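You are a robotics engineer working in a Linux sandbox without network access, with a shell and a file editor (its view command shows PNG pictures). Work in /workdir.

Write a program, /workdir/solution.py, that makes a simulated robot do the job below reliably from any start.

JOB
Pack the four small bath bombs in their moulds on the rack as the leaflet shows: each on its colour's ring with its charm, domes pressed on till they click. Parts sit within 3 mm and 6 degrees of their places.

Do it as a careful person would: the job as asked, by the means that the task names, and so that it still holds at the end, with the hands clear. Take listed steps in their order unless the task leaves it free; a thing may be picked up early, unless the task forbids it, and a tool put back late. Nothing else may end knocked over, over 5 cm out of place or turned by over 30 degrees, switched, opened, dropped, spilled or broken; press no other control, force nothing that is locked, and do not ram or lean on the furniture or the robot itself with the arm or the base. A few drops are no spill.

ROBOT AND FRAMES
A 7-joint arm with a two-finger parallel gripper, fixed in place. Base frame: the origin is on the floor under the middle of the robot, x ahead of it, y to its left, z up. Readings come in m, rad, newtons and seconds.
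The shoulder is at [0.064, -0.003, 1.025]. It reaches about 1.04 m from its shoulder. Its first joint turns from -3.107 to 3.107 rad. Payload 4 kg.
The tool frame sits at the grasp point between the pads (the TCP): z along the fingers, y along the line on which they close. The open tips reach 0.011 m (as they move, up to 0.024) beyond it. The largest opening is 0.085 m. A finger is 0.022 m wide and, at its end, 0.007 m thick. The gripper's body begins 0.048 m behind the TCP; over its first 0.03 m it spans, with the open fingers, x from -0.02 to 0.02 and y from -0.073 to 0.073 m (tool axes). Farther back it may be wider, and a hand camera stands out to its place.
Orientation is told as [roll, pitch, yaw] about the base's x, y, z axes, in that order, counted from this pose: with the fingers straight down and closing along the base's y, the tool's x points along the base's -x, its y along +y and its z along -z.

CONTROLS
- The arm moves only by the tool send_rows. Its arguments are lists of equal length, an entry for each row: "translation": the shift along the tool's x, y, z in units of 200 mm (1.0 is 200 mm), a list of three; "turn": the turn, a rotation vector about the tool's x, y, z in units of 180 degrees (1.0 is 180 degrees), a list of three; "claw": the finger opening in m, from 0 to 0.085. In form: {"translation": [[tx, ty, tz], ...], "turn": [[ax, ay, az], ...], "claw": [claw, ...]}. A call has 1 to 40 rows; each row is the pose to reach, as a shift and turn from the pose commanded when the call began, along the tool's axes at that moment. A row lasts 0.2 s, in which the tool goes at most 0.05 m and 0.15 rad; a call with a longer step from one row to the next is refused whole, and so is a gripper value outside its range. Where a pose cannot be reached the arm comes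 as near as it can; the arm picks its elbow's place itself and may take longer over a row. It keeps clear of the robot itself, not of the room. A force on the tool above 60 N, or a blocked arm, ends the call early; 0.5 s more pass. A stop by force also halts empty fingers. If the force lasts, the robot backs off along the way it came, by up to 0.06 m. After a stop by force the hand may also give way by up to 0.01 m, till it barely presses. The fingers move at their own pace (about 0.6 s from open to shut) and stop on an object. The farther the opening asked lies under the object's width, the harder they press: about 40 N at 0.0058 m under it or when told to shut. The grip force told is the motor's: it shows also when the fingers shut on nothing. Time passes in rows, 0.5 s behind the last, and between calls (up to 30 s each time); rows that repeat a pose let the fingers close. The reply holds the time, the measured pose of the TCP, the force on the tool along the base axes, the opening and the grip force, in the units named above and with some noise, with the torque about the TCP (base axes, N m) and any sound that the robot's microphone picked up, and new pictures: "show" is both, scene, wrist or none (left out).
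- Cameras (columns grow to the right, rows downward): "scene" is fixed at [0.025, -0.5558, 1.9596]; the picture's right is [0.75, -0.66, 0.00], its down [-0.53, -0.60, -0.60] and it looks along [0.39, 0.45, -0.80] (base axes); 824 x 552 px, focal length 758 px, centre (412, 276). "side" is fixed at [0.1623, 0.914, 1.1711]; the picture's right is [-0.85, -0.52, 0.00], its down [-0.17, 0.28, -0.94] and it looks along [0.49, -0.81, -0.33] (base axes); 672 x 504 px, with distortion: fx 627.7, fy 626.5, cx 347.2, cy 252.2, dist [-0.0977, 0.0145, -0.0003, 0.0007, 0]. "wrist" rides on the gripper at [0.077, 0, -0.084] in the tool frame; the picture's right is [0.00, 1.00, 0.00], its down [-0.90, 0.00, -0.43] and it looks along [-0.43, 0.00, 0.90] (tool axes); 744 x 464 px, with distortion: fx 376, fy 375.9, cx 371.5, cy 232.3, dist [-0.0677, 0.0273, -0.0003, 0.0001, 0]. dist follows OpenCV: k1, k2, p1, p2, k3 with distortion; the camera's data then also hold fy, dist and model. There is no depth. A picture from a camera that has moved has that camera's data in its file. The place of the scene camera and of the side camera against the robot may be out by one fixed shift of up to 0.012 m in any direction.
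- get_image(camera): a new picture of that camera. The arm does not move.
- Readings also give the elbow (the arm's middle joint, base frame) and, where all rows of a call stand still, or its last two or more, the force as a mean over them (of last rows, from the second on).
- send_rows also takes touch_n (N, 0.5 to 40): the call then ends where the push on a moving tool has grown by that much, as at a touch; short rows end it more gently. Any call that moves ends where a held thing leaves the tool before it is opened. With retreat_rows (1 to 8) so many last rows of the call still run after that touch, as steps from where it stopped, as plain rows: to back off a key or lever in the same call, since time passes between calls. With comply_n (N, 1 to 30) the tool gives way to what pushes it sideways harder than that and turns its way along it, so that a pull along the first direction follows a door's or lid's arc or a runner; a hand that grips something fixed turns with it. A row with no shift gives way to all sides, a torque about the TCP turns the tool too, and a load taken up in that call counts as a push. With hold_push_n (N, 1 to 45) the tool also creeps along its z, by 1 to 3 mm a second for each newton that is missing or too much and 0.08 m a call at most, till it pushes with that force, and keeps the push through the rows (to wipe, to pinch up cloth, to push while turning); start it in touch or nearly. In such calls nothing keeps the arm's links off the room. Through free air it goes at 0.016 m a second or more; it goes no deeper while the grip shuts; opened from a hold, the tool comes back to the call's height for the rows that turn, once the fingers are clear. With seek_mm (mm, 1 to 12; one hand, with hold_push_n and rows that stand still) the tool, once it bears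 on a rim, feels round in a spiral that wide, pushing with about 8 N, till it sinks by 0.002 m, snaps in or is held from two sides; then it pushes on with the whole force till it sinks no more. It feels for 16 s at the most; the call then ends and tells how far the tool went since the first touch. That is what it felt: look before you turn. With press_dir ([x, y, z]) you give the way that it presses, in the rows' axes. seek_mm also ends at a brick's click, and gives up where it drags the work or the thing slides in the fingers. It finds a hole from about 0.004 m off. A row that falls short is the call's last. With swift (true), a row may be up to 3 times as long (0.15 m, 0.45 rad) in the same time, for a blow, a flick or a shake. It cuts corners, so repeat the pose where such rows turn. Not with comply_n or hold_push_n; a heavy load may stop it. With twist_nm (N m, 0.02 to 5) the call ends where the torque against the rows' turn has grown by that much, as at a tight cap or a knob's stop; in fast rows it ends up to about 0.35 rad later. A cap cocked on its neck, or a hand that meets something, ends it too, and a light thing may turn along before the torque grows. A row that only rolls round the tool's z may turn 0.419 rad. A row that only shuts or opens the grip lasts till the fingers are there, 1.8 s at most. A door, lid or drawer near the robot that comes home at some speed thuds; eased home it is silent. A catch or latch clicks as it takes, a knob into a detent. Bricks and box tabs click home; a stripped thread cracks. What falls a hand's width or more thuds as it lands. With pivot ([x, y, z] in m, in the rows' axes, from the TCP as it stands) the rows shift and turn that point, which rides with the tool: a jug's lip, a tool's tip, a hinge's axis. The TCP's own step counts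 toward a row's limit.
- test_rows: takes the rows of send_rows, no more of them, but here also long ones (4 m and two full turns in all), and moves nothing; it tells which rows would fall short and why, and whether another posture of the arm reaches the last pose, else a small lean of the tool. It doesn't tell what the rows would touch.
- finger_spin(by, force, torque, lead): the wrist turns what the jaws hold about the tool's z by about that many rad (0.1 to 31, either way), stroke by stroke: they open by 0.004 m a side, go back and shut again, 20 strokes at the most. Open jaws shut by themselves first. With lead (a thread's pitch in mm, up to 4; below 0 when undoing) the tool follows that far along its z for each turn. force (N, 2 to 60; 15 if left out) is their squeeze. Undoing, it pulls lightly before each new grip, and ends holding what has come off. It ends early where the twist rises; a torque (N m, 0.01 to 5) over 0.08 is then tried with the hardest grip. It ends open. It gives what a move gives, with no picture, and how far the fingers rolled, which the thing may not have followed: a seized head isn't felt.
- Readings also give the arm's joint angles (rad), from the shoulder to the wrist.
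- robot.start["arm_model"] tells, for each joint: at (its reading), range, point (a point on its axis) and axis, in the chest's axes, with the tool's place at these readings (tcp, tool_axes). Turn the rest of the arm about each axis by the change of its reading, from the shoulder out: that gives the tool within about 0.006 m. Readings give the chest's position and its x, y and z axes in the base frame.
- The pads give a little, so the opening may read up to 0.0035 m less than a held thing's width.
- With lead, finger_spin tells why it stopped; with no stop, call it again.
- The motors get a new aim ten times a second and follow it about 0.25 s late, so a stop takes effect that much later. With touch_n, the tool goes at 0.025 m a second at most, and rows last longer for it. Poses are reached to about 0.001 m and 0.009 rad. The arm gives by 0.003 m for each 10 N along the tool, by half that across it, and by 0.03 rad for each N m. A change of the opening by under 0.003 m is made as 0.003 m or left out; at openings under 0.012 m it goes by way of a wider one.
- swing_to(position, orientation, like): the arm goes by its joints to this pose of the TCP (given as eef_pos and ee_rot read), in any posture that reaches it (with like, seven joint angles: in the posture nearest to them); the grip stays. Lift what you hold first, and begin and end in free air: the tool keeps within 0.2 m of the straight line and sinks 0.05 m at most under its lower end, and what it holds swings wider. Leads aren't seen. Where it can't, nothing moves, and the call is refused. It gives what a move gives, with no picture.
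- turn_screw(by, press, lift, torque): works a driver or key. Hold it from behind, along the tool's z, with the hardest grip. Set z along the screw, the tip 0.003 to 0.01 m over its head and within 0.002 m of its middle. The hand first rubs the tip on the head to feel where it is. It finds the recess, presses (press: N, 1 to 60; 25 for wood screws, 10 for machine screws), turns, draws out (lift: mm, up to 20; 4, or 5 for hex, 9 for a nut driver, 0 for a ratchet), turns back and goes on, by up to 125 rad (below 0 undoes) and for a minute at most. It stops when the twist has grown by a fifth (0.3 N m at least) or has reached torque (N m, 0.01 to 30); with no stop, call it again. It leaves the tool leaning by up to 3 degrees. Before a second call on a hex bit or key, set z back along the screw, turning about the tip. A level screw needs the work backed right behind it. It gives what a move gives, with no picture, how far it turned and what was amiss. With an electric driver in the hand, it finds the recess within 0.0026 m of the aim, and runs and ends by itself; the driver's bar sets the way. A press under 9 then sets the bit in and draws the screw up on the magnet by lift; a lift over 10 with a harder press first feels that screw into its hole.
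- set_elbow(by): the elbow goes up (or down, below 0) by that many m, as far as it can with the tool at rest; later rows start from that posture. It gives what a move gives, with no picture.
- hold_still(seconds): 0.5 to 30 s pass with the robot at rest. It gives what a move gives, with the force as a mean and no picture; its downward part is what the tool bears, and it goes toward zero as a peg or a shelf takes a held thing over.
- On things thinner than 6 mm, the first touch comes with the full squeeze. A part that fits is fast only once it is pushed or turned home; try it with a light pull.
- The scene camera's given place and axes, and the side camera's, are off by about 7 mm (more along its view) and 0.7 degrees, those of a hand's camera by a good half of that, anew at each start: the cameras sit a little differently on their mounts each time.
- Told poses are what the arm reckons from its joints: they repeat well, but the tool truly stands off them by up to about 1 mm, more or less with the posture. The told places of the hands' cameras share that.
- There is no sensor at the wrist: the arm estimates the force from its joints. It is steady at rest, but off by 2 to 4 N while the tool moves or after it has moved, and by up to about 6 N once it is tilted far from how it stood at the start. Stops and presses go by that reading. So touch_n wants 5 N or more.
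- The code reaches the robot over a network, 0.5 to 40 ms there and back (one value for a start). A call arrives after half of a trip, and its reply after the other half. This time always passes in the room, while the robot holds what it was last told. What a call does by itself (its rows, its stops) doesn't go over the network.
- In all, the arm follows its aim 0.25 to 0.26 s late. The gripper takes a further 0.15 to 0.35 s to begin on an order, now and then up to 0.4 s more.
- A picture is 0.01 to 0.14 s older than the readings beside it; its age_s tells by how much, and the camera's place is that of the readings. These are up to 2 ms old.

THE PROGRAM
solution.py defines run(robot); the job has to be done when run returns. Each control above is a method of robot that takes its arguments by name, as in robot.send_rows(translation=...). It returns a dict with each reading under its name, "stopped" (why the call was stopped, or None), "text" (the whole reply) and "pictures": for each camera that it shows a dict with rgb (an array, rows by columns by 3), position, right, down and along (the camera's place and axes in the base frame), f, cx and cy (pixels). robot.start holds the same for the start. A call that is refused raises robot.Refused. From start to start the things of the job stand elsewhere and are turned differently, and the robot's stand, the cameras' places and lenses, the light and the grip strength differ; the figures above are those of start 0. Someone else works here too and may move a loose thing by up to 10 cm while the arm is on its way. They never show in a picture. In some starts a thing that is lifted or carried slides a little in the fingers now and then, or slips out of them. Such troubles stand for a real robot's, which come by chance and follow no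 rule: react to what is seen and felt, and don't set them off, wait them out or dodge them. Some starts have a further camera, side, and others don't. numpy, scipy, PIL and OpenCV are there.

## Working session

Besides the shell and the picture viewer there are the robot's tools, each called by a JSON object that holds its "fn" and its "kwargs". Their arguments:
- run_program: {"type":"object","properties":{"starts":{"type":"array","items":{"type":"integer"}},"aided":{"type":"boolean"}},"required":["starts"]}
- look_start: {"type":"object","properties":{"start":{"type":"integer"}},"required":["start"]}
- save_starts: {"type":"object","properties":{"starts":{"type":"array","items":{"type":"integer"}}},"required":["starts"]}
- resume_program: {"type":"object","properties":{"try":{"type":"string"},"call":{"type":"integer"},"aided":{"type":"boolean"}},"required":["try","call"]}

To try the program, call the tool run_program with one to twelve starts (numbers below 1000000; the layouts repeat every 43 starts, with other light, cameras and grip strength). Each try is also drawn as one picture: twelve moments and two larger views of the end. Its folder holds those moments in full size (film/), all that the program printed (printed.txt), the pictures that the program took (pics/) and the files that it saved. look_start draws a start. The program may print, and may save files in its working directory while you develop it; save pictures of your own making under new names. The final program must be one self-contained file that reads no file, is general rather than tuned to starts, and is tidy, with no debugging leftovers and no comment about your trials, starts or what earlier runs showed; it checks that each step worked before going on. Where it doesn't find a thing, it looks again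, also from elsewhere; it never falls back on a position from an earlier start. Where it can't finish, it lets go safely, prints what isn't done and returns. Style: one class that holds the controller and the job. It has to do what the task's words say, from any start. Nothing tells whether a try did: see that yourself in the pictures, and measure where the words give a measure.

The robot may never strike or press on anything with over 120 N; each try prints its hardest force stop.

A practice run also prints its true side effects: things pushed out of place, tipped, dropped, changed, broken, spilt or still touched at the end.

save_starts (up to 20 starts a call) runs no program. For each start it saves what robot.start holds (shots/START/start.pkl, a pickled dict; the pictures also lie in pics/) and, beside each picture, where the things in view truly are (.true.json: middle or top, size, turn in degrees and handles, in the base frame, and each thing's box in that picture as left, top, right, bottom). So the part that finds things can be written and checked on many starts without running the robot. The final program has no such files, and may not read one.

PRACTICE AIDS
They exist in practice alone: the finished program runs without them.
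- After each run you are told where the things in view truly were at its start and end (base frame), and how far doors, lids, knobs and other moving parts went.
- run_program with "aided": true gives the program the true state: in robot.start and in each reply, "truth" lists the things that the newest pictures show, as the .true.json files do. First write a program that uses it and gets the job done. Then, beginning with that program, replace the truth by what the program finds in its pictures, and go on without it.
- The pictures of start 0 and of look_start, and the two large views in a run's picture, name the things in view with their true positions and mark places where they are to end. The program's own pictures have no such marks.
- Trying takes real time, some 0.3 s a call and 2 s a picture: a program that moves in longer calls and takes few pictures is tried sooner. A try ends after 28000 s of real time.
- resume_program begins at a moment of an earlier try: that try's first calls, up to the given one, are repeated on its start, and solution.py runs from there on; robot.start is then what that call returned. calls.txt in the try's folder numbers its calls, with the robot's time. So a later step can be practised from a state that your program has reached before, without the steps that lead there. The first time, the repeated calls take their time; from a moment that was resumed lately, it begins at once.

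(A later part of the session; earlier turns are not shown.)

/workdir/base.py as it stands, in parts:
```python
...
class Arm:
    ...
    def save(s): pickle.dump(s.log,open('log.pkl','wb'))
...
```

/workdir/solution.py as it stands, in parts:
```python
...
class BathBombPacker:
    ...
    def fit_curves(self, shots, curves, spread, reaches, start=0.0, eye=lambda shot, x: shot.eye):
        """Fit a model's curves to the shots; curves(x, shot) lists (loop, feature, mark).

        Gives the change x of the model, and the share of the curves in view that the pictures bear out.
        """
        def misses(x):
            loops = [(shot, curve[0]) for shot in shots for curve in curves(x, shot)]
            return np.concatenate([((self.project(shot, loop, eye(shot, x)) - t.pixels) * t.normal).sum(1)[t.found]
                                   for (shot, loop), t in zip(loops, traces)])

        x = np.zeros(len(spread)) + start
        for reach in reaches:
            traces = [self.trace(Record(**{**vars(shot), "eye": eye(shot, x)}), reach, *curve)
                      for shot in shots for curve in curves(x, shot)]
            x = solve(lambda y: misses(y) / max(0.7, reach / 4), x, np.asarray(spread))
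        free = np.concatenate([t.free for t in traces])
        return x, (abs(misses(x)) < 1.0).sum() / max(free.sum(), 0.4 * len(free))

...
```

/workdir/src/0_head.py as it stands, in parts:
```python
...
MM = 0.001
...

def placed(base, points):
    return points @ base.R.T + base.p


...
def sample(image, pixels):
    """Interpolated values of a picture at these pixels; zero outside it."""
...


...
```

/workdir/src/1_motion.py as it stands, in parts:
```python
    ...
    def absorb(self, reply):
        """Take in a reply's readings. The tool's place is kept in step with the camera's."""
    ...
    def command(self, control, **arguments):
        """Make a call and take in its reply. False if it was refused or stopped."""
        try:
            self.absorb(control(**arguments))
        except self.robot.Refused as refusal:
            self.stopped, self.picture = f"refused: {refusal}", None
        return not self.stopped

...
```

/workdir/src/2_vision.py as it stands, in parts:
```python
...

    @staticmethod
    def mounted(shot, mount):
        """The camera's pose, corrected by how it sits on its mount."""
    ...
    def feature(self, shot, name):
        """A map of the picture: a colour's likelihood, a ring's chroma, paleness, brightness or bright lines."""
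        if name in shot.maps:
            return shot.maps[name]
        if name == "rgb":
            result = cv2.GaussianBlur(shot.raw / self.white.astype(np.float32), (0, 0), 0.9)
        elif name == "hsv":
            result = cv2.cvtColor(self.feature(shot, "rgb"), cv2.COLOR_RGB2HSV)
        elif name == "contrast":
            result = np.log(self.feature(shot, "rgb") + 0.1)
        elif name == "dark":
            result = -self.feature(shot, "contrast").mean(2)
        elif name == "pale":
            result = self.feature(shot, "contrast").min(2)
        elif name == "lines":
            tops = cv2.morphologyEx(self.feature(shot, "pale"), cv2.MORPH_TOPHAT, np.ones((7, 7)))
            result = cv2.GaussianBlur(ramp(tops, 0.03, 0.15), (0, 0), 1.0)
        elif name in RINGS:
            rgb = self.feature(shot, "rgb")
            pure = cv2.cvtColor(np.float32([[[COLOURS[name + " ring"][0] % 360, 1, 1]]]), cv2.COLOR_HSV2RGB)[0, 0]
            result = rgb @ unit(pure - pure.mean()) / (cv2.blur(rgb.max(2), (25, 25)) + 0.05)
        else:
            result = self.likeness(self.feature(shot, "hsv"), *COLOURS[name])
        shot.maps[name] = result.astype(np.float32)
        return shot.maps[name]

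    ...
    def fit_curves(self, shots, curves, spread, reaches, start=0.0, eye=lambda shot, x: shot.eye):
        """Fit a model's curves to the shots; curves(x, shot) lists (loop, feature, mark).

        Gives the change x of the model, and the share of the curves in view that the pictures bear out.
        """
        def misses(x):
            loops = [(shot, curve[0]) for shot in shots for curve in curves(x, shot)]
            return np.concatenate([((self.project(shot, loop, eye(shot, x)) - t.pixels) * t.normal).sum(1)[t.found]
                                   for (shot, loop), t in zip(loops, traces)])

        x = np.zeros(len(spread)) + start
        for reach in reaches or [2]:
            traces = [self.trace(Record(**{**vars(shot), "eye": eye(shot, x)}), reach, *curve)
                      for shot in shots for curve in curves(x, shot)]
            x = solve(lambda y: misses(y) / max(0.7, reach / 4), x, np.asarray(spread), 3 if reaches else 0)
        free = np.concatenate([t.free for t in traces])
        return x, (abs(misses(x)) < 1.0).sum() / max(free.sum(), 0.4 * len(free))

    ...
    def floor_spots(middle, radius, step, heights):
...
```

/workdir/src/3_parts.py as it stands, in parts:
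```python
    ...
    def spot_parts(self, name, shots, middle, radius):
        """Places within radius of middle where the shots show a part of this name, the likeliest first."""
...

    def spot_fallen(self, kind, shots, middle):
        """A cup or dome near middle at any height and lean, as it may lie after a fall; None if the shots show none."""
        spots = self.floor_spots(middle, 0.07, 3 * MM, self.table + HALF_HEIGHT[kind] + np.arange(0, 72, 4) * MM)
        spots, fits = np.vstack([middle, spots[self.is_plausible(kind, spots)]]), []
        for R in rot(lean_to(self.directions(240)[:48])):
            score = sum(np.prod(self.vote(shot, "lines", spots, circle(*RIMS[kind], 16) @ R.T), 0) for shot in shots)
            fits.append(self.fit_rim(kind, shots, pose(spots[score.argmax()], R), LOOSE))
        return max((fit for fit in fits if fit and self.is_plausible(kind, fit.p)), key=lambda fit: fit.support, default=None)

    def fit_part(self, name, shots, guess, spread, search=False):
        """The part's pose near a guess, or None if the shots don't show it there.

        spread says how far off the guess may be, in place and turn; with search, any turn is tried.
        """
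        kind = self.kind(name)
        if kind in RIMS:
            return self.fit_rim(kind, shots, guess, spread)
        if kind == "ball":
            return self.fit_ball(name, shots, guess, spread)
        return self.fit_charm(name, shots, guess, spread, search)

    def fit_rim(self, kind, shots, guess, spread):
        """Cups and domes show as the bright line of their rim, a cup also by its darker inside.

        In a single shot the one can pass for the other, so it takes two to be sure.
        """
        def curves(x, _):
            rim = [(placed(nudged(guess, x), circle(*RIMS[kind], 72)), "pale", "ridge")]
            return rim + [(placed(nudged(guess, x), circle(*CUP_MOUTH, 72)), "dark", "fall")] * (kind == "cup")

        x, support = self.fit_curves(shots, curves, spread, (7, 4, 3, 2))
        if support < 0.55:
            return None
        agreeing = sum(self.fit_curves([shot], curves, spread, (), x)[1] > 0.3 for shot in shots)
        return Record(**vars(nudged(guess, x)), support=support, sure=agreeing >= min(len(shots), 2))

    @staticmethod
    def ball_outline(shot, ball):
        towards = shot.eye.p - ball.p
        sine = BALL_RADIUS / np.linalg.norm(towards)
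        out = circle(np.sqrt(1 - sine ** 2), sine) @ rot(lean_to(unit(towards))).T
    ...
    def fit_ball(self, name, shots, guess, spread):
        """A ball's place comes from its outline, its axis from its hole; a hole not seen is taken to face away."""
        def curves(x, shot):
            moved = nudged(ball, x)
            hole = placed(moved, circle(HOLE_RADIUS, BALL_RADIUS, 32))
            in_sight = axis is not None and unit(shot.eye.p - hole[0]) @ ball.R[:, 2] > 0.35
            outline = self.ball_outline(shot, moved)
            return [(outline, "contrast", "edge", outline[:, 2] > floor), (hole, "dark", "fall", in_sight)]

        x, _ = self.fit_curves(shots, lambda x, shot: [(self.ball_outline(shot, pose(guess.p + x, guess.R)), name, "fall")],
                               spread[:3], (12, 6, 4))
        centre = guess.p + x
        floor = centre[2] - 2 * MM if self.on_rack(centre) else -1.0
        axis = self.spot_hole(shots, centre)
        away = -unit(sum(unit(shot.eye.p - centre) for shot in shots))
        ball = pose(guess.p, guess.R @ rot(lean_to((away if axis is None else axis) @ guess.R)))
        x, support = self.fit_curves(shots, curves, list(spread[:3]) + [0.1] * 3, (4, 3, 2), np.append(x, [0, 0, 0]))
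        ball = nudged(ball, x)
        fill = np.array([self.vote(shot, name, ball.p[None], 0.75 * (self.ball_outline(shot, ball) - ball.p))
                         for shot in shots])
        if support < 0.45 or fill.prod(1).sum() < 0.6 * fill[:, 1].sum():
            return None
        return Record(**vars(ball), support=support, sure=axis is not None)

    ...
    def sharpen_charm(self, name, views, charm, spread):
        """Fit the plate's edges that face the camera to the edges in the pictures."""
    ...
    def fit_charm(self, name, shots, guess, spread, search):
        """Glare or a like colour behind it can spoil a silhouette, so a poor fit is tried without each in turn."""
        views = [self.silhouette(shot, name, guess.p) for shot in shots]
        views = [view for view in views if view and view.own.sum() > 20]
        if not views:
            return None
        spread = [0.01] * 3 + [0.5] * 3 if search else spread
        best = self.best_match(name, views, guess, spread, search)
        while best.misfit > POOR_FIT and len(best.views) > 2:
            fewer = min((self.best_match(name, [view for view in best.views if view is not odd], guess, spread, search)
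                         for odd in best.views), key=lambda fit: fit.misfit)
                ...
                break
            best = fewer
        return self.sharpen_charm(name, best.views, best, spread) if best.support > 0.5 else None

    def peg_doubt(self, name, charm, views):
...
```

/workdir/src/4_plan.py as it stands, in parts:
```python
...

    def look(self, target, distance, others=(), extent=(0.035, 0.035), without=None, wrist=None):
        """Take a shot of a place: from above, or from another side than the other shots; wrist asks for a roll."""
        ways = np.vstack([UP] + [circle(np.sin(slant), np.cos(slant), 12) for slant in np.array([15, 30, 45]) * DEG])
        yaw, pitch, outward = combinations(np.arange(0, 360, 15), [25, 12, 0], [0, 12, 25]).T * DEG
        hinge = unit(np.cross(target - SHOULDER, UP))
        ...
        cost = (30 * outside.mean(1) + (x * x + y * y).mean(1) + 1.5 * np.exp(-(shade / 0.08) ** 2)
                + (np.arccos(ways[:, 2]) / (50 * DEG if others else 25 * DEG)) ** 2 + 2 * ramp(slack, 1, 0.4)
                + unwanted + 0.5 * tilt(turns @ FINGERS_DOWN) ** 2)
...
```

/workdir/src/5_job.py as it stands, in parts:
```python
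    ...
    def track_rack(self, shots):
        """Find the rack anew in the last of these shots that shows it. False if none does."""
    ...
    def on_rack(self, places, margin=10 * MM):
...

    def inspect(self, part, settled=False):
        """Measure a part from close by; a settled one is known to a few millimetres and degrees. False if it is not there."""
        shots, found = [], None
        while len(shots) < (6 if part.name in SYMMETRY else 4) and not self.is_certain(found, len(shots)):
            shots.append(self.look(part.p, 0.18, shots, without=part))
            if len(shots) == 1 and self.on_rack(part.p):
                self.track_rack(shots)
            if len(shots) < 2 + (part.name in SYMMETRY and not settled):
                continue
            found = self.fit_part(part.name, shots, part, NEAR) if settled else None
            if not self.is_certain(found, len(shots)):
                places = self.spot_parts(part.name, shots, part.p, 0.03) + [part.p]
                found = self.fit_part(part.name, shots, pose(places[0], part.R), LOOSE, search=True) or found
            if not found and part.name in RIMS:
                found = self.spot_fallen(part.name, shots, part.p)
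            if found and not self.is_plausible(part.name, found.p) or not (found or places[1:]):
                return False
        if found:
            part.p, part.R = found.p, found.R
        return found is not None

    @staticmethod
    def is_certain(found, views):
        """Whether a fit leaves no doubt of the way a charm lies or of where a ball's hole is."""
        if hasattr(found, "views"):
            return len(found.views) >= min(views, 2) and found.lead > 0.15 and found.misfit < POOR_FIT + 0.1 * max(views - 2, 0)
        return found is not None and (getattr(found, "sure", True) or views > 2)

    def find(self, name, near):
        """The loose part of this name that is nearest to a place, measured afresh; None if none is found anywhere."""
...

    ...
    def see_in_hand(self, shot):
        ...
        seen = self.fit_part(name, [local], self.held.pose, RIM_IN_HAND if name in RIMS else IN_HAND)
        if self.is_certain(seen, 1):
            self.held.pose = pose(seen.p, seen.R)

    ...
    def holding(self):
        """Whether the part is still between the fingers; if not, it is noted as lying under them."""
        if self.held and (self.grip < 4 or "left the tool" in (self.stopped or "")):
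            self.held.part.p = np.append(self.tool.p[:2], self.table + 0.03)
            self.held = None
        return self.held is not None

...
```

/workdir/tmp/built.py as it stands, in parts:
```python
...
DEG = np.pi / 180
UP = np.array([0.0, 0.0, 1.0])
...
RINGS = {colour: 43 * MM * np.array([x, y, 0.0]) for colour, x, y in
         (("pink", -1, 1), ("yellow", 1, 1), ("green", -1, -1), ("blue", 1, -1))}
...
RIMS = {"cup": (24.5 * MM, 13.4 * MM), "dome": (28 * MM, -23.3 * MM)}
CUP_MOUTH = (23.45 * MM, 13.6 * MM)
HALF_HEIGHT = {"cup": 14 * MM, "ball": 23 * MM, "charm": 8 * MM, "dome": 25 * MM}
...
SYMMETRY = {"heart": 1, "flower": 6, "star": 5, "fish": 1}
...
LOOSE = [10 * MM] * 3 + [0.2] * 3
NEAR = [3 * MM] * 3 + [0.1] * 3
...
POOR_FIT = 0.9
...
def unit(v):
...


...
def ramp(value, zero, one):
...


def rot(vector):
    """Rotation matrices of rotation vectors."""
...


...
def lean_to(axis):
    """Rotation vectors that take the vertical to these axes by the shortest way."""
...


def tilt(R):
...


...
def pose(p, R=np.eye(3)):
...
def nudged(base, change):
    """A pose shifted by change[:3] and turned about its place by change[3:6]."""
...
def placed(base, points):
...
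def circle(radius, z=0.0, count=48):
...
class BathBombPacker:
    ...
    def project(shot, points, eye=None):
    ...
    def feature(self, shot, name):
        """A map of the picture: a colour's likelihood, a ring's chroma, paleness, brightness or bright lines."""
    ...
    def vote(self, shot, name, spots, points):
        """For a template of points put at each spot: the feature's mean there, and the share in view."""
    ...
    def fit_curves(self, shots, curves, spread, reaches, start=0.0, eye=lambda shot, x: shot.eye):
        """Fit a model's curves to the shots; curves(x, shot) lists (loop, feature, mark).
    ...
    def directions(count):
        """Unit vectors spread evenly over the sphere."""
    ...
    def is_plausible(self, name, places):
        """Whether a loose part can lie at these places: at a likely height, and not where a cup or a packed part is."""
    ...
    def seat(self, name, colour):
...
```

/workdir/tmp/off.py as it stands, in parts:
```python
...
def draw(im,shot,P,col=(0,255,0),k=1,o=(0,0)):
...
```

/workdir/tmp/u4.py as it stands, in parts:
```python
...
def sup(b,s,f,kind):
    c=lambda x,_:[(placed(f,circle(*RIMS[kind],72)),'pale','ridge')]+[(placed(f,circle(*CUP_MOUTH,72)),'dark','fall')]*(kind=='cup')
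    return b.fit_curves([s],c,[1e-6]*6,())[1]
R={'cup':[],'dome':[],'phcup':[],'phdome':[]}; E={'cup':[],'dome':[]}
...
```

View /workdir/tmp/a.png

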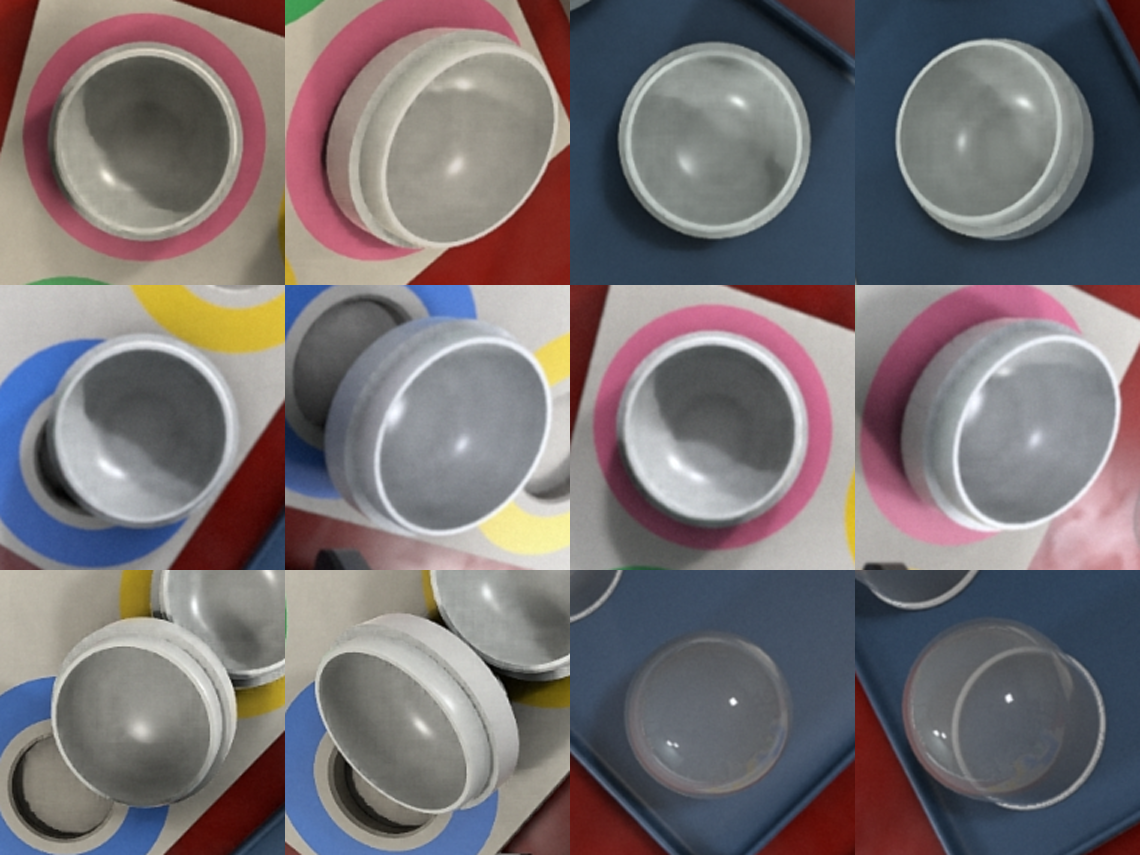

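```bash
cd /workdir && cat > tmp/u6.py <<'E'
from tmp.t11 import *
import re
ims=[]
for run,k in (('016_start1',45),('016_start42',32),('019_start16',39)):
    m=re.search(rf'^ *{k} +\d+ +inspect True 2 (cup|dome) (\[[^\]]*\]).*',open(f'runs/{run}/printed.txt').read(),re.M)
    b,S=at(run,[k-1,k]); g=pose(np.array(eval(m[2]))/1e3); kind=m[1]
    for nm,cs in (('ridge',[(RIMS['cup'],'pale','ridge')]),('mouth',[(CUP_MOUTH,'dark','fall')]),('both',[(RIMS['cup'],'pale','ridge'),(CUP_MOUTH,'dark','fall')])):
        for re_ in ((7,4,3,2),(3,2,2)):
            x,su=b.fit_curves(S,lambda x,_:[(placed(nudged(g,x),circle(*c[0],72)),)+c[1:] for c in cs],LOOSE,re_); print(run,nm,re_,(x*1e3).round(1),round(su,2))
    f=nudged(g,x)
    for s in S:
        im=cv2.resize(s.raw,None,fx=3,fy=3,interpolation=cv2.INTER_CUBIC); draw(im,s,placed(f,circle(*RIMS['cup'],36)),(255,0,0),3,(-.33,-.33)); draw(im,s,placed(f,circle(*CUP_MOUTH,36)),(0,0,255),3,(-.33,-.33))
        u,v=(b.project(s,g.p+[0,0,.01])*3).astype(int)
        ims.append(np.pad(im,((300,300),(300,300),(0,0)))[v+300-230:v+300+230,u+300-230:u+300+230])
Image.fromarray(np.vstack([np.hstack(ims[0::2]),np.hstack(ims[1::2])])).save('tmp/a.png')
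E
python -m tmp.u6; grep mount runs/019_start16/printed.txt | head -3
```

```text
016_start1 ridge (7, 4, 3, 2) [  -0.2    0.7   -0.6   10.6    0.2 -111.1] 0.45
016_start1 ridge (3, 2, 2) [  -0.2    0.7   -0.6   11.     0.7 -110. ] 0.45
016_start1 mouth (7, 4, 3, 2) [ -0.3   0.5  -0.5   7.8  -0.4 156.9] 0.52
016_start1 mouth (3, 2, 2) [  -0.3    0.6   -0.5    7.6    1.7 -158.6] 0.51
016_start1 both (7, 4, 3, 2) [  -0.3    0.7   -0.5    7.     2.  -142.9] 0.5
016_start1 both (3, 2, 2) [  -0.3    0.7   -0.5    7.     3.  -156.3] 0.49
016_start42 ridge (7, 4, 3, 2) [  0.    0.1  -0.    3.2  13.3 -18.9] 0.99
016_start42 ridge (3, 2, 2) [  0.    0.1  -0.    3.5  13.5 -16.7] 0.99
016_start42 mouth (7, 4, 3, 2) [ -0.   -0.   -0.    0.8   3.  113.8] 1.0
016_start42 mouth (3, 2, 2) [  0.   -0.   -0.    0.    2.9 213.5] 1.0
016_start42 both (7, 4, 3, 2) [   0.     0.    -0.     1.8    8.1 -137.4] 0.25
016_start42 both (3, 2, 2) [ -0.    0.    0.    1.3   7.8 181.9] 0.0
019_start16 ridge (7, 4, 3, 2) [ 0.1  0.  -0.1 14.9 -4.6 25.2] 0.57
019_start16 ridge (3, 2, 2) [ 0.1 -0.  -0.1 14.9 -4.2 53.3] 0.58
019_start16 mouth (7, 4, 3, 2) [ -1.4   0.8   0.8   6.4   3.9 147. ] 0.57
019_start16 mouth (3, 2, 2) [ -1.2   0.5   0.9  34.1  15.5 -28.8] 0.64
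019_start16 both (7, 4, 3, 2) [  -0.6    0.4    0.4    5.9   -7.2 -116.8] 0.5
019_start16 both (3, 2, 2) [ -0.6   0.4   0.4   5.7  -0.9 122.8] 0.53
  8    38   mount 5 1.0 [0.3,2.5,0.9,-11.3,-0.1,-4.9]
 11    46   mount 5 1.0 [0.3,1.8,1.6,-12.4,-0.2,-6.8]
 12    47 rack [662.5,-46.5,757.4] -92.5 table 739.4 mount [0.3,1.8,1.6,-12.4,-0.2,-6.8] white [178. 176. 173.] leaflet [695.2,156.9,796.5]
```

View /workdir/tmp/a.png

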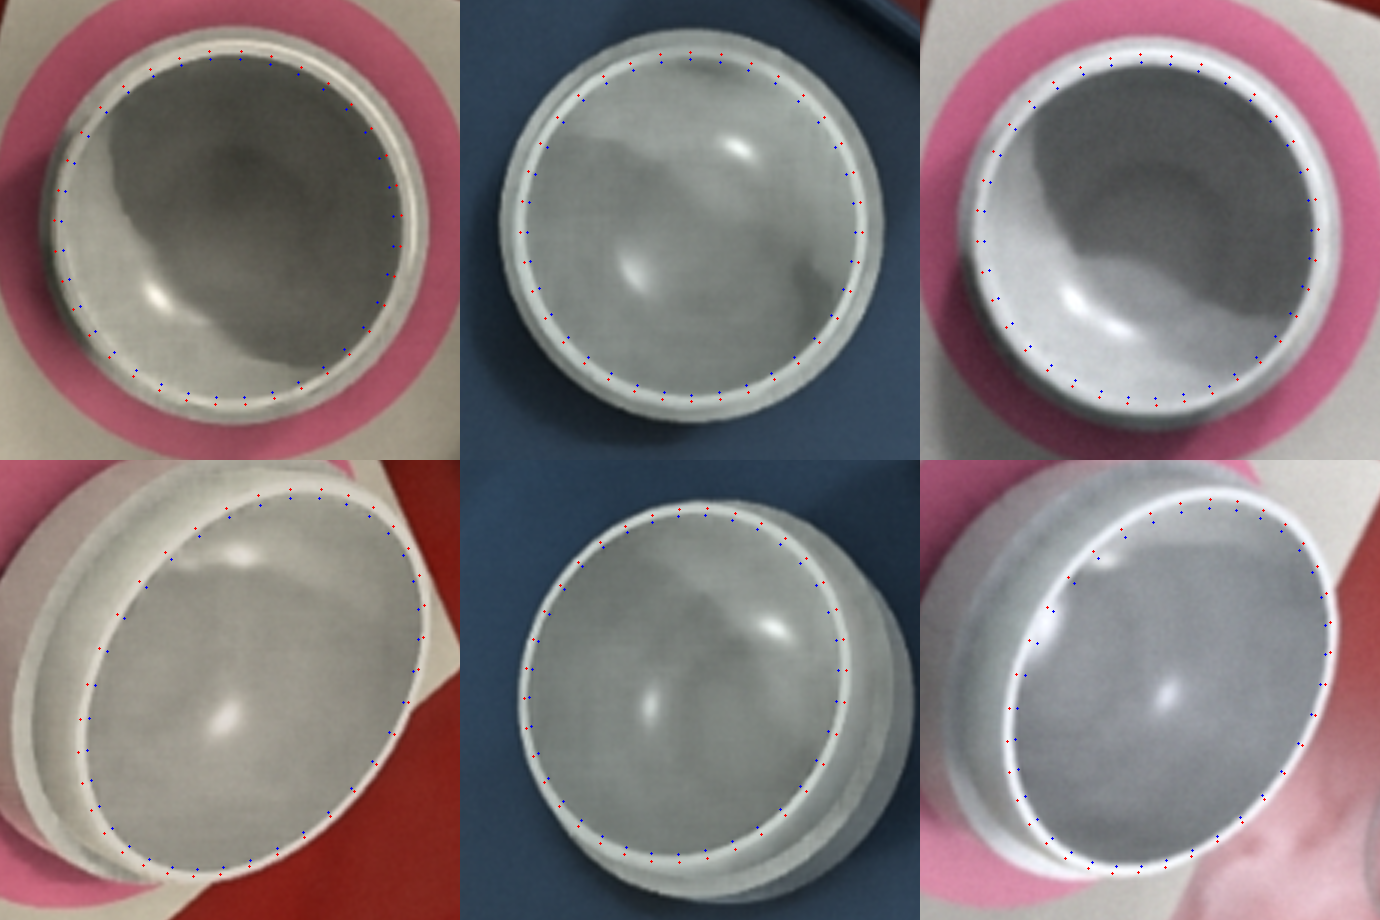

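```bash
cd /workdir && python - <<'E'
from tmp.ed import sub
import re
s=open('src/3_parts.py').read()
a=s.index('    def fit_rim('); b=s.index('    @staticmethod\n    def ball_outline')
s=s[:a]+'''    def fit_rim(self, kind, shots, guess, spread):
        """Cups and domes show as the bright line of their rim, a cup also by its darker inside.

        In a single shot the one can pass for the other, so it takes two shots to be sure.
        """
        def fit(views, start, reaches):
            x, share = self.fit_curves(views, lambda x, _: [
                (placed(leaned(start, x), loop), *mark) for loop, *mark in curves], spread, reaches)
            return leaned(start, x), share

        curves = [(circle(*RIMS[kind], 72), "pale", "ridge")] + [(circle(*CUP_MOUTH, 72), "dark", "fall")] * (kind == "cup")
        rim = fit(shots, guess, (7, 4, 3, 2))[0]
        supports = sorted(fit([shot], rim, (2, 2))[1] for shot in shots
                          if sample(shot.free, self.project(shot, placed(rim, curves[0][0]))).mean() > 0.3)[-2:]
        if not supports or np.mean(supports) < 0.6:
            return None
        return Record(**vars(rim), support=np.mean(supports), sure=len(supports) >= len(shots[:2]) and supports[0] > 0.55)

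'''+s[b:]
open('src/3_parts.py','w').write(s)
sub('src/3_parts.py','''            moved = nudged(ball, x)
''','''            moved = leaned(ball, x)
''','''        ball = nudged(ball, x)
''','''        ball = leaned(ball, x)
''','''        spots = self.floor_spots(middle, 0.07, 3 * MM,''','''        spots = self.floor_spots(middle, 0.08, 3 * MM,''',
'''        return max((fit for fit in fits if fit and self.is_plausible(kind, fit.p)), key=lambda fit: fit.support, default=None)
''','''        fits = [fit for fit in fits if fit and fit.support > 0.7 and self.is_plausible(kind, fit.p)]
        return max(fits, key=lambda fit: fit.support + fit.sure, default=None)
''')
sub('src/2_vision.py','''        for reach in reaches or [2]:''','''        for reach in reaches:''',''', np.asarray(spread), 3 if reaches else 0)''',''', np.asarray(spread))''')
sub('src/0_head.py','''def placed(base, points):
''','''def leaned(base, change):
    """The same for a round thing: its turn about its own axis is left out."""
    axis = base.R[:, 2]
    return nudged(base, np.append(change[:3], change[3:6] - axis * (axis @ change[3:6])))


def placed(base, points):
''')
sub('tmp/u4.py',"return b.fit_curves([s],c,[1e-6]*6,())[1]","return b.fit_curves([s],lambda x,_:[(placed(leaned(f,x),(l-f.p)@f.R),*m) for l,*m in c(0,0)],LOOSE,(2,2))[1]")
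E
time python -m tmp.u4;  python -m tmp.u5 '019_*' 017_start26
```

```text
none 019_start16 58
none 019_start4 40
none 019_start4 58
none 019_start7 52
cup 156 [0.   0.65 0.77 0.94 1.   1.  ] [0.74 0.87 0.95 1.   1.   1.  ] [0.7  0.77 0.86 0.97 1.   1.  ]
dome 48 [0.4  0.45 0.53 0.71 0.94 0.97] [0.92 0.93 0.96 0.97 1.   1.  ] [0.7  0.7  0.75 0.84 0.96 0.98]
phdome 20 [0.22 0.22 0.22 0.33 0.41 0.97] [0.9  0.91 0.92 0.99 1.   1.  ] [0.6  0.6  0.61 0.64 0.7  0.99]
cup [ 0.17  0.36 -0.11  0.25  0.31 -0.11  0.51] [0.75 0.83 0.56 0.81 0.84 0.65 0.39]
dome [-0.3   0.31  0.19 -0.69  0.49  0.26  0.57] [0.62 0.62 0.71 0.67 0.66 0.7  0.35]
019_start12 46 cup [ -4. -44. -12.] 0 -> [ -3. -43. -13.] t1 0.93 True
019_start16 22 cup [-9. -7.  2.] 0 -> [-6. -9.  4.] t12 0.84 True
019_start16 69 cup [ -73. -378.  -12.] 0 -> None
019_start16 77 cup [  5. -22. -12.] 0 -> [  5. -23. -12.] t5 0.98 True
019_start4 34 cup [-12.  -3.   8.] 27 -> None
019_start4 56 cup [-13. -27.  -8.] 16 -> [-12. -28.  -8.] t15 1.00 True
019_start4 62 cup [ -49. -374.  -12.] 0 -> None
019_start4 70 cup [-16. -16. -16.] 0 -> [-17. -19. -18.] t17 0.95 True
019_start7 50 cup [ -7. -76.   2.] 0 -> [ -5. -76.   3.] t1 1.00 False
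019_start7 58 cup [-1. -7.  2.] 0 -> [ 1. -8.  2.] t1 0.90 True
019_start7 78 cup [ -5. -65. -12.] 0 -> [ -4. -66. -13.] t1 1.00 True
017_start26 47 cup [ -1. -28.   2.] 0 -> [ -2. -28.   2.] t3 0.86 True
real	0m32.825s
user	0m32.867s
sys	0m0.152s
```

```bash
cd /workdir && cat > tmp/u7.py <<'E'
from tmp.t11 import *
b,S=at('019_start4',[35,36]); p=np.array([.551,-.0963,.77]); kind='cup'
s=b.seat('cup','yellow'); b.parts.append(Record(name='cup',p=s.p,R=s.R)); b.packed['cup','yellow']=b.parts[-1]
spots = b.floor_spots(p, 0.08, 3 * MM, b.table + HALF_HEIGHT[kind] + np.arange(0, 72, 4) * MM); spots=spots[b.is_plausible(kind,spots)]
near=np.linalg.norm(spots-[.539,-.099,.778],axis=1)<.006
for s in S:
    g=b.feature(s,'pale'); e=np.hypot(cv2.Sobel(g,cv2.CV_32F,1,0),cv2.Sobel(g,cv2.CV_32F,0,1))/8
    s.maps['edges']=cv2.GaussianBlur(ramp(e,.015,.04).astype(np.float32),(0,0),1.)
for feat in('lines','edges'):
  o=[]
  for R in rot(lean_to(b.directions(240)[:48])):
    score = sum(np.prod(b.vote(shot, feat, spots, circle(*RIMS[kind], 16) @ R.T), 0) for shot in S); k=score.argmax()
    o.append((score[near].max(),score[k],tilt(R)/DEG,*((spots[k]-p)*1e3)))
  o=np.array(o); print(feat); print(o[np.argsort(-o[:,0])[:4]].round(2)); print(o[np.argsort(-o[:,1])[:3]].round(2))
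Image.fromarray((np.vstack([np.hstack([b.feature(s,f) for s in S]) for f in ('lines','edges')])*255).astype(np.uint8)).resize((1100,686)).save('tmp/a.png')
E
python -m tmp.u7
```

```text
lines
[[  0.59   0.68  14.87  43.     4.   -16.3 ]
 [  0.56   0.68  41.5   43.    -2.     3.7 ]
 [  0.56   0.83  25.9   43.     7.   -12.3 ]
 [  0.55   0.65  12.87  37.    -2.     3.7 ]]
[[  0.49   0.9   18.23  37.    -2.     3.7 ]
 [  0.47   0.84  33.63  43.    10.   -12.3 ]
 [  0.56   0.83  25.9   43.     7.   -12.3 ]]
edges
[[  1.4    1.4   30.94 -11.    -5.     7.7 ]
 [  1.4    1.4   14.87 -11.    -5.     7.7 ]
 [  1.29   1.34   7.42  37.    -2.     3.7 ]
 [  1.27   1.35  25.9   34.   -41.   -12.3 ]]
[[  1.27   1.46  22.38  40.    -2.     7.7 ]
 [  1.12   1.43  36.14  40.     1.     7.7 ]
 [  0.84   1.42  50.2  -38.     7.   -12.3 ]]
```

View /workdir/tmp/a.png

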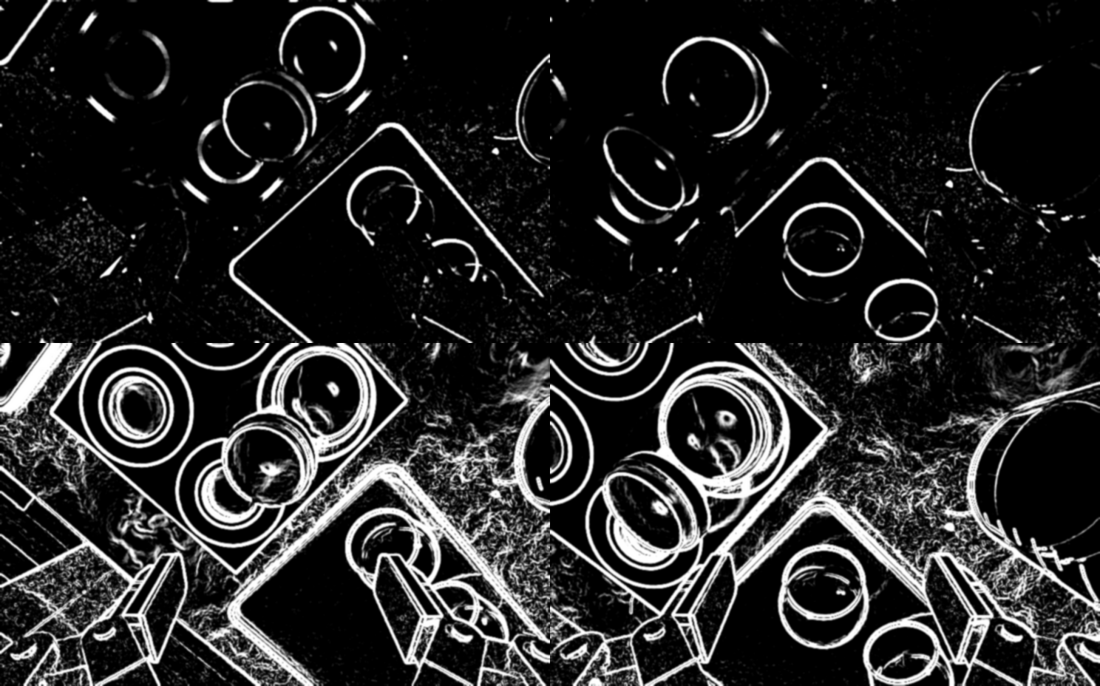

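```bash
cd /workdir && python - <<'E'
from tmp.ed import sub
s=open('src/3_parts.py').read()
a=s.index('    def spot_fallen('); b=s.index('    def fit_part(')
s=s[:a]+'''    def spot_fallen(self, kind, shots, middle):
        """A cup or dome near middle at any height and lean, as it may lie after a fall; None if the shots show none."""
        spots = self.floor_spots(middle, 0.08, 3 * MM, self.table + HALF_HEIGHT[kind] + np.arange(0, 72, 4) * MM)
        turns = rot(lean_to(self.directions(240)[:48]))
        scores = np.array([sum(np.sqrt(np.prod(self.vote(shot, "broad lines", spots, circle(*RIMS[kind], 16) @ R.T), 0))
                               for shot in shots) for R in turns])
        score, fits = scores.max(0) * self.is_plausible(kind, spots), []
        for _ in range(16):
            k = score.argmax()
            fits.append(self.fit_rim(kind, shots, pose(spots[k], turns[scores[:, k].argmax()]), LOOSE))
            score[np.linalg.norm(spots - spots[k], axis=1) < 12 * MM] = 0
        fits = [fit for fit in fits if fit and fit.support > 0.7 and self.is_plausible(kind, fit.p)]
        return max(fits, key=lambda fit: fit.agreement + fit.sure, default=None)

'''+s[b:]
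open('src/3_parts.py','w').write(s)
sub('src/3_parts.py','''        rim = fit(shots, guess, (7, 4, 3, 2))[0]
''','''        rim, agreement = fit(shots, guess, (7, 4, 3, 2))
''','''        return Record(**vars(rim), support=np.mean(supports), sure=len(supports) >= len(shots[:2]) and supports[0] > 0.55)
''','''        return Record(**vars(rim), support=np.mean(supports), agreement=agreement,
                      sure=len(supports) >= len(shots[:2]) and supports[0] > 0.55)
''')
sub('src/2_vision.py','''        elif name in RINGS:
''','''        elif name == "broad lines":
            result = cv2.GaussianBlur(cv2.dilate(self.feature(shot, "lines"), np.ones((5, 5))), (0, 0), 1.5)
        elif name in RINGS:
''')
E
time python -m tmp.u5 '019_*' 017_start26
```

```text
019_start12 46 cup [ -4. -44. -12.] 0 -> [ -3. -43. -13.] t1 0.93 True
019_start16 22 cup [-9. -7.  2.] 0 -> [-9. -8.  1.] t1 0.83 True
019_start16 69 cup [ -73. -378.  -12.] 0 -> None
019_start16 77 cup [  5. -22. -12.] 0 -> [  6. -23. -12.] t1 0.94 True
019_start4 34 cup [-12.  -3.   8.] 27 -> [-11.  -3.   8.] t27 0.82 True
019_start4 56 cup [-13. -27.  -8.] 16 -> [-12. -28.  -8.] t15 1.00 True
019_start4 62 cup [ -49. -374.  -12.] 0 -> None
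019_start4 70 cup [-16. -16. -16.] 0 -> [-16. -16. -16.] t1 0.94 True
019_start7 50 cup [ -7. -76.   2.] 0 -> None
019_start7 58 cup [-1. -7.  2.] 0 -> [ 1. -8.  2.] t0 0.88 True
019_start7 78 cup [ -5. -65. -12.] 0 -> None
017_start26 47 cup [ -1. -28.   2.] 0 -> [ -2. -28.   2.] t0 0.85 True
real	1m5.750s
user	1m2.356s
sys	0m8.059s
```

```bash
cd /workdir && python - <<'E'
from tmp.ed import sub
s=open('src/5_job.py').read()
a=s.index('    def inspect('); b=s.index('    def find(self')
s=s[:a]+'''    def inspect(self, part, settled=False):
        """Measure a part from close by; a settled one is known to a few millimetres and degrees. False if it is not there."""
        shots, found, name = [], None, part.name
        while len(shots) < (6 if name in SYMMETRY else 4) and not self.is_sure(found):
            guess = found or part
            shots.append(self.look(guess.p, 0.18, shots, without=part, slant=30 * DEG * (name == "dome")))
            if len(shots) == 1 and self.on_rack(part.p):
                self.track_rack(shots)
            if len(shots) < 2 + (name in SYMMETRY and not settled):
                continue
            found = self.fit_part(name, shots, part, NEAR) if settled else None
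            if not self.is_sure(found):
                places = self.spot_parts(name, shots, guess.p, 0.03) + [guess.p]
                found = self.fit_part(name, shots, pose(places[0], guess.R), LOOSE, search=True) or found
            if name in RIMS and not self.is_sure(found):
                found = self.spot_fallen(name, shots, guess.p) or found
            if found and not self.is_plausible(name, found.p) or not (found or places[1:]):
                return False
        if found is None or name in RIMS and not found.sure:
            return False
        part.p, part.R = found.p, found.R
        return True

    @staticmethod
    def is_sure(found):
        return found is not None and found.sure

'''+s[b:]
open('src/5_job.py','w').write(s)
sub('src/5_job.py','''        if self.is_certain(seen, 1):''','''        if self.is_sure(seen):''',
'''            self.held.part.p = np.append(self.tool.p[:2], self.table + 0.03)
''','''            behind = (self.came_from - self.tool.p)[:2]
            behind = unit(behind) * min(np.linalg.norm(behind), 0.025)
            vars(self.held.part).update(vars(pose(np.append(self.tool.p[:2] + behind, self.table + 0.03))))
''','''if not, it is noted as lying under them."""''','''if not, it is noted as lying a little way back on their path."""''')
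sub('src/1_motion.py','''        try:
            self.absorb(control''','''        self.came_from = self.tool.p
        try:
            self.absorb(control''')
sub('src/3_parts.py','''support=support, sure=axis is not None)''','''support=support, sure=axis is not None or len(shots) > 2)''',
'''        return self.sharpen_charm(name, best.views, best, spread) if best.support > 0.5 else None
''','''        best.sure = (len(best.views) >= len(shots[:2]) and best.lead > 0.15
                     and best.misfit < POOR_FIT + 0.1 * len(shots[2:]))
        return self.sharpen_charm(name, best.views, best, spread) if best.support > 0.5 else None
''')
sub('src/4_plan.py','''without=None, wrist=None):
        """Take a shot of a place: from above, or from another side than the other shots; wrist asks for a roll."""
        ways = np.vstack([UP] + [circle(np.sin(slant), np.cos(slant), 12) for slant in np.array([15, 30, 45]) * DEG])
''','''without=None, slant=0.0, wrist=None):
        """Take a shot of a place from about this slant, and from another side than the other shots; wrist asks for a roll."""
        ways = np.vstack([UP] + [circle(np.sin(angle), np.cos(angle), 12) for angle in np.array([15, 30, 45]) * DEG])
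''','''+ (np.arccos(ways[:, 2]) / (50 * DEG if others else 25 * DEG)) ** 2''','''+ ((np.arccos(ways[:, 2]) - slant) / (50 * DEG if others else 25 * DEG)) ** 2''')
E
grep -n "is_certain" src/* tmp/*.py; python -m tmp.mk dbg "DROP={'cup':.2,'ball':.35,'charm':.3,'dome':.4}" "NEV=24"; python -m tmp.smoke 017_start8 140 | tail -8
```

```text
tmp/built.py:1255:        while len(shots) < (6 if part.name in SYMMETRY else 4) and not self.is_certain(found, len(shots)):
tmp/built.py:1262:            if not self.is_certain(found, len(shots)):
tmp/built.py:1274:    def is_certain(found, views):
tmp/built.py:1333:        if self.is_certain(seen, 1):
tmp/ti.py:18:    bad=np.linalg.norm(e)>3.5 or abs(dt)>6 or not b.is_certain(f,len(S))
1705 lines
    assert s.L[s.k][0]==name,(s.k,name)
           ^^^^^^^^^^^^^^^^^
AssertionError: (51, 'swing_to')

EVENTS
 48   148   home
packed 2 calls 51 pics 27 time 152.8
```

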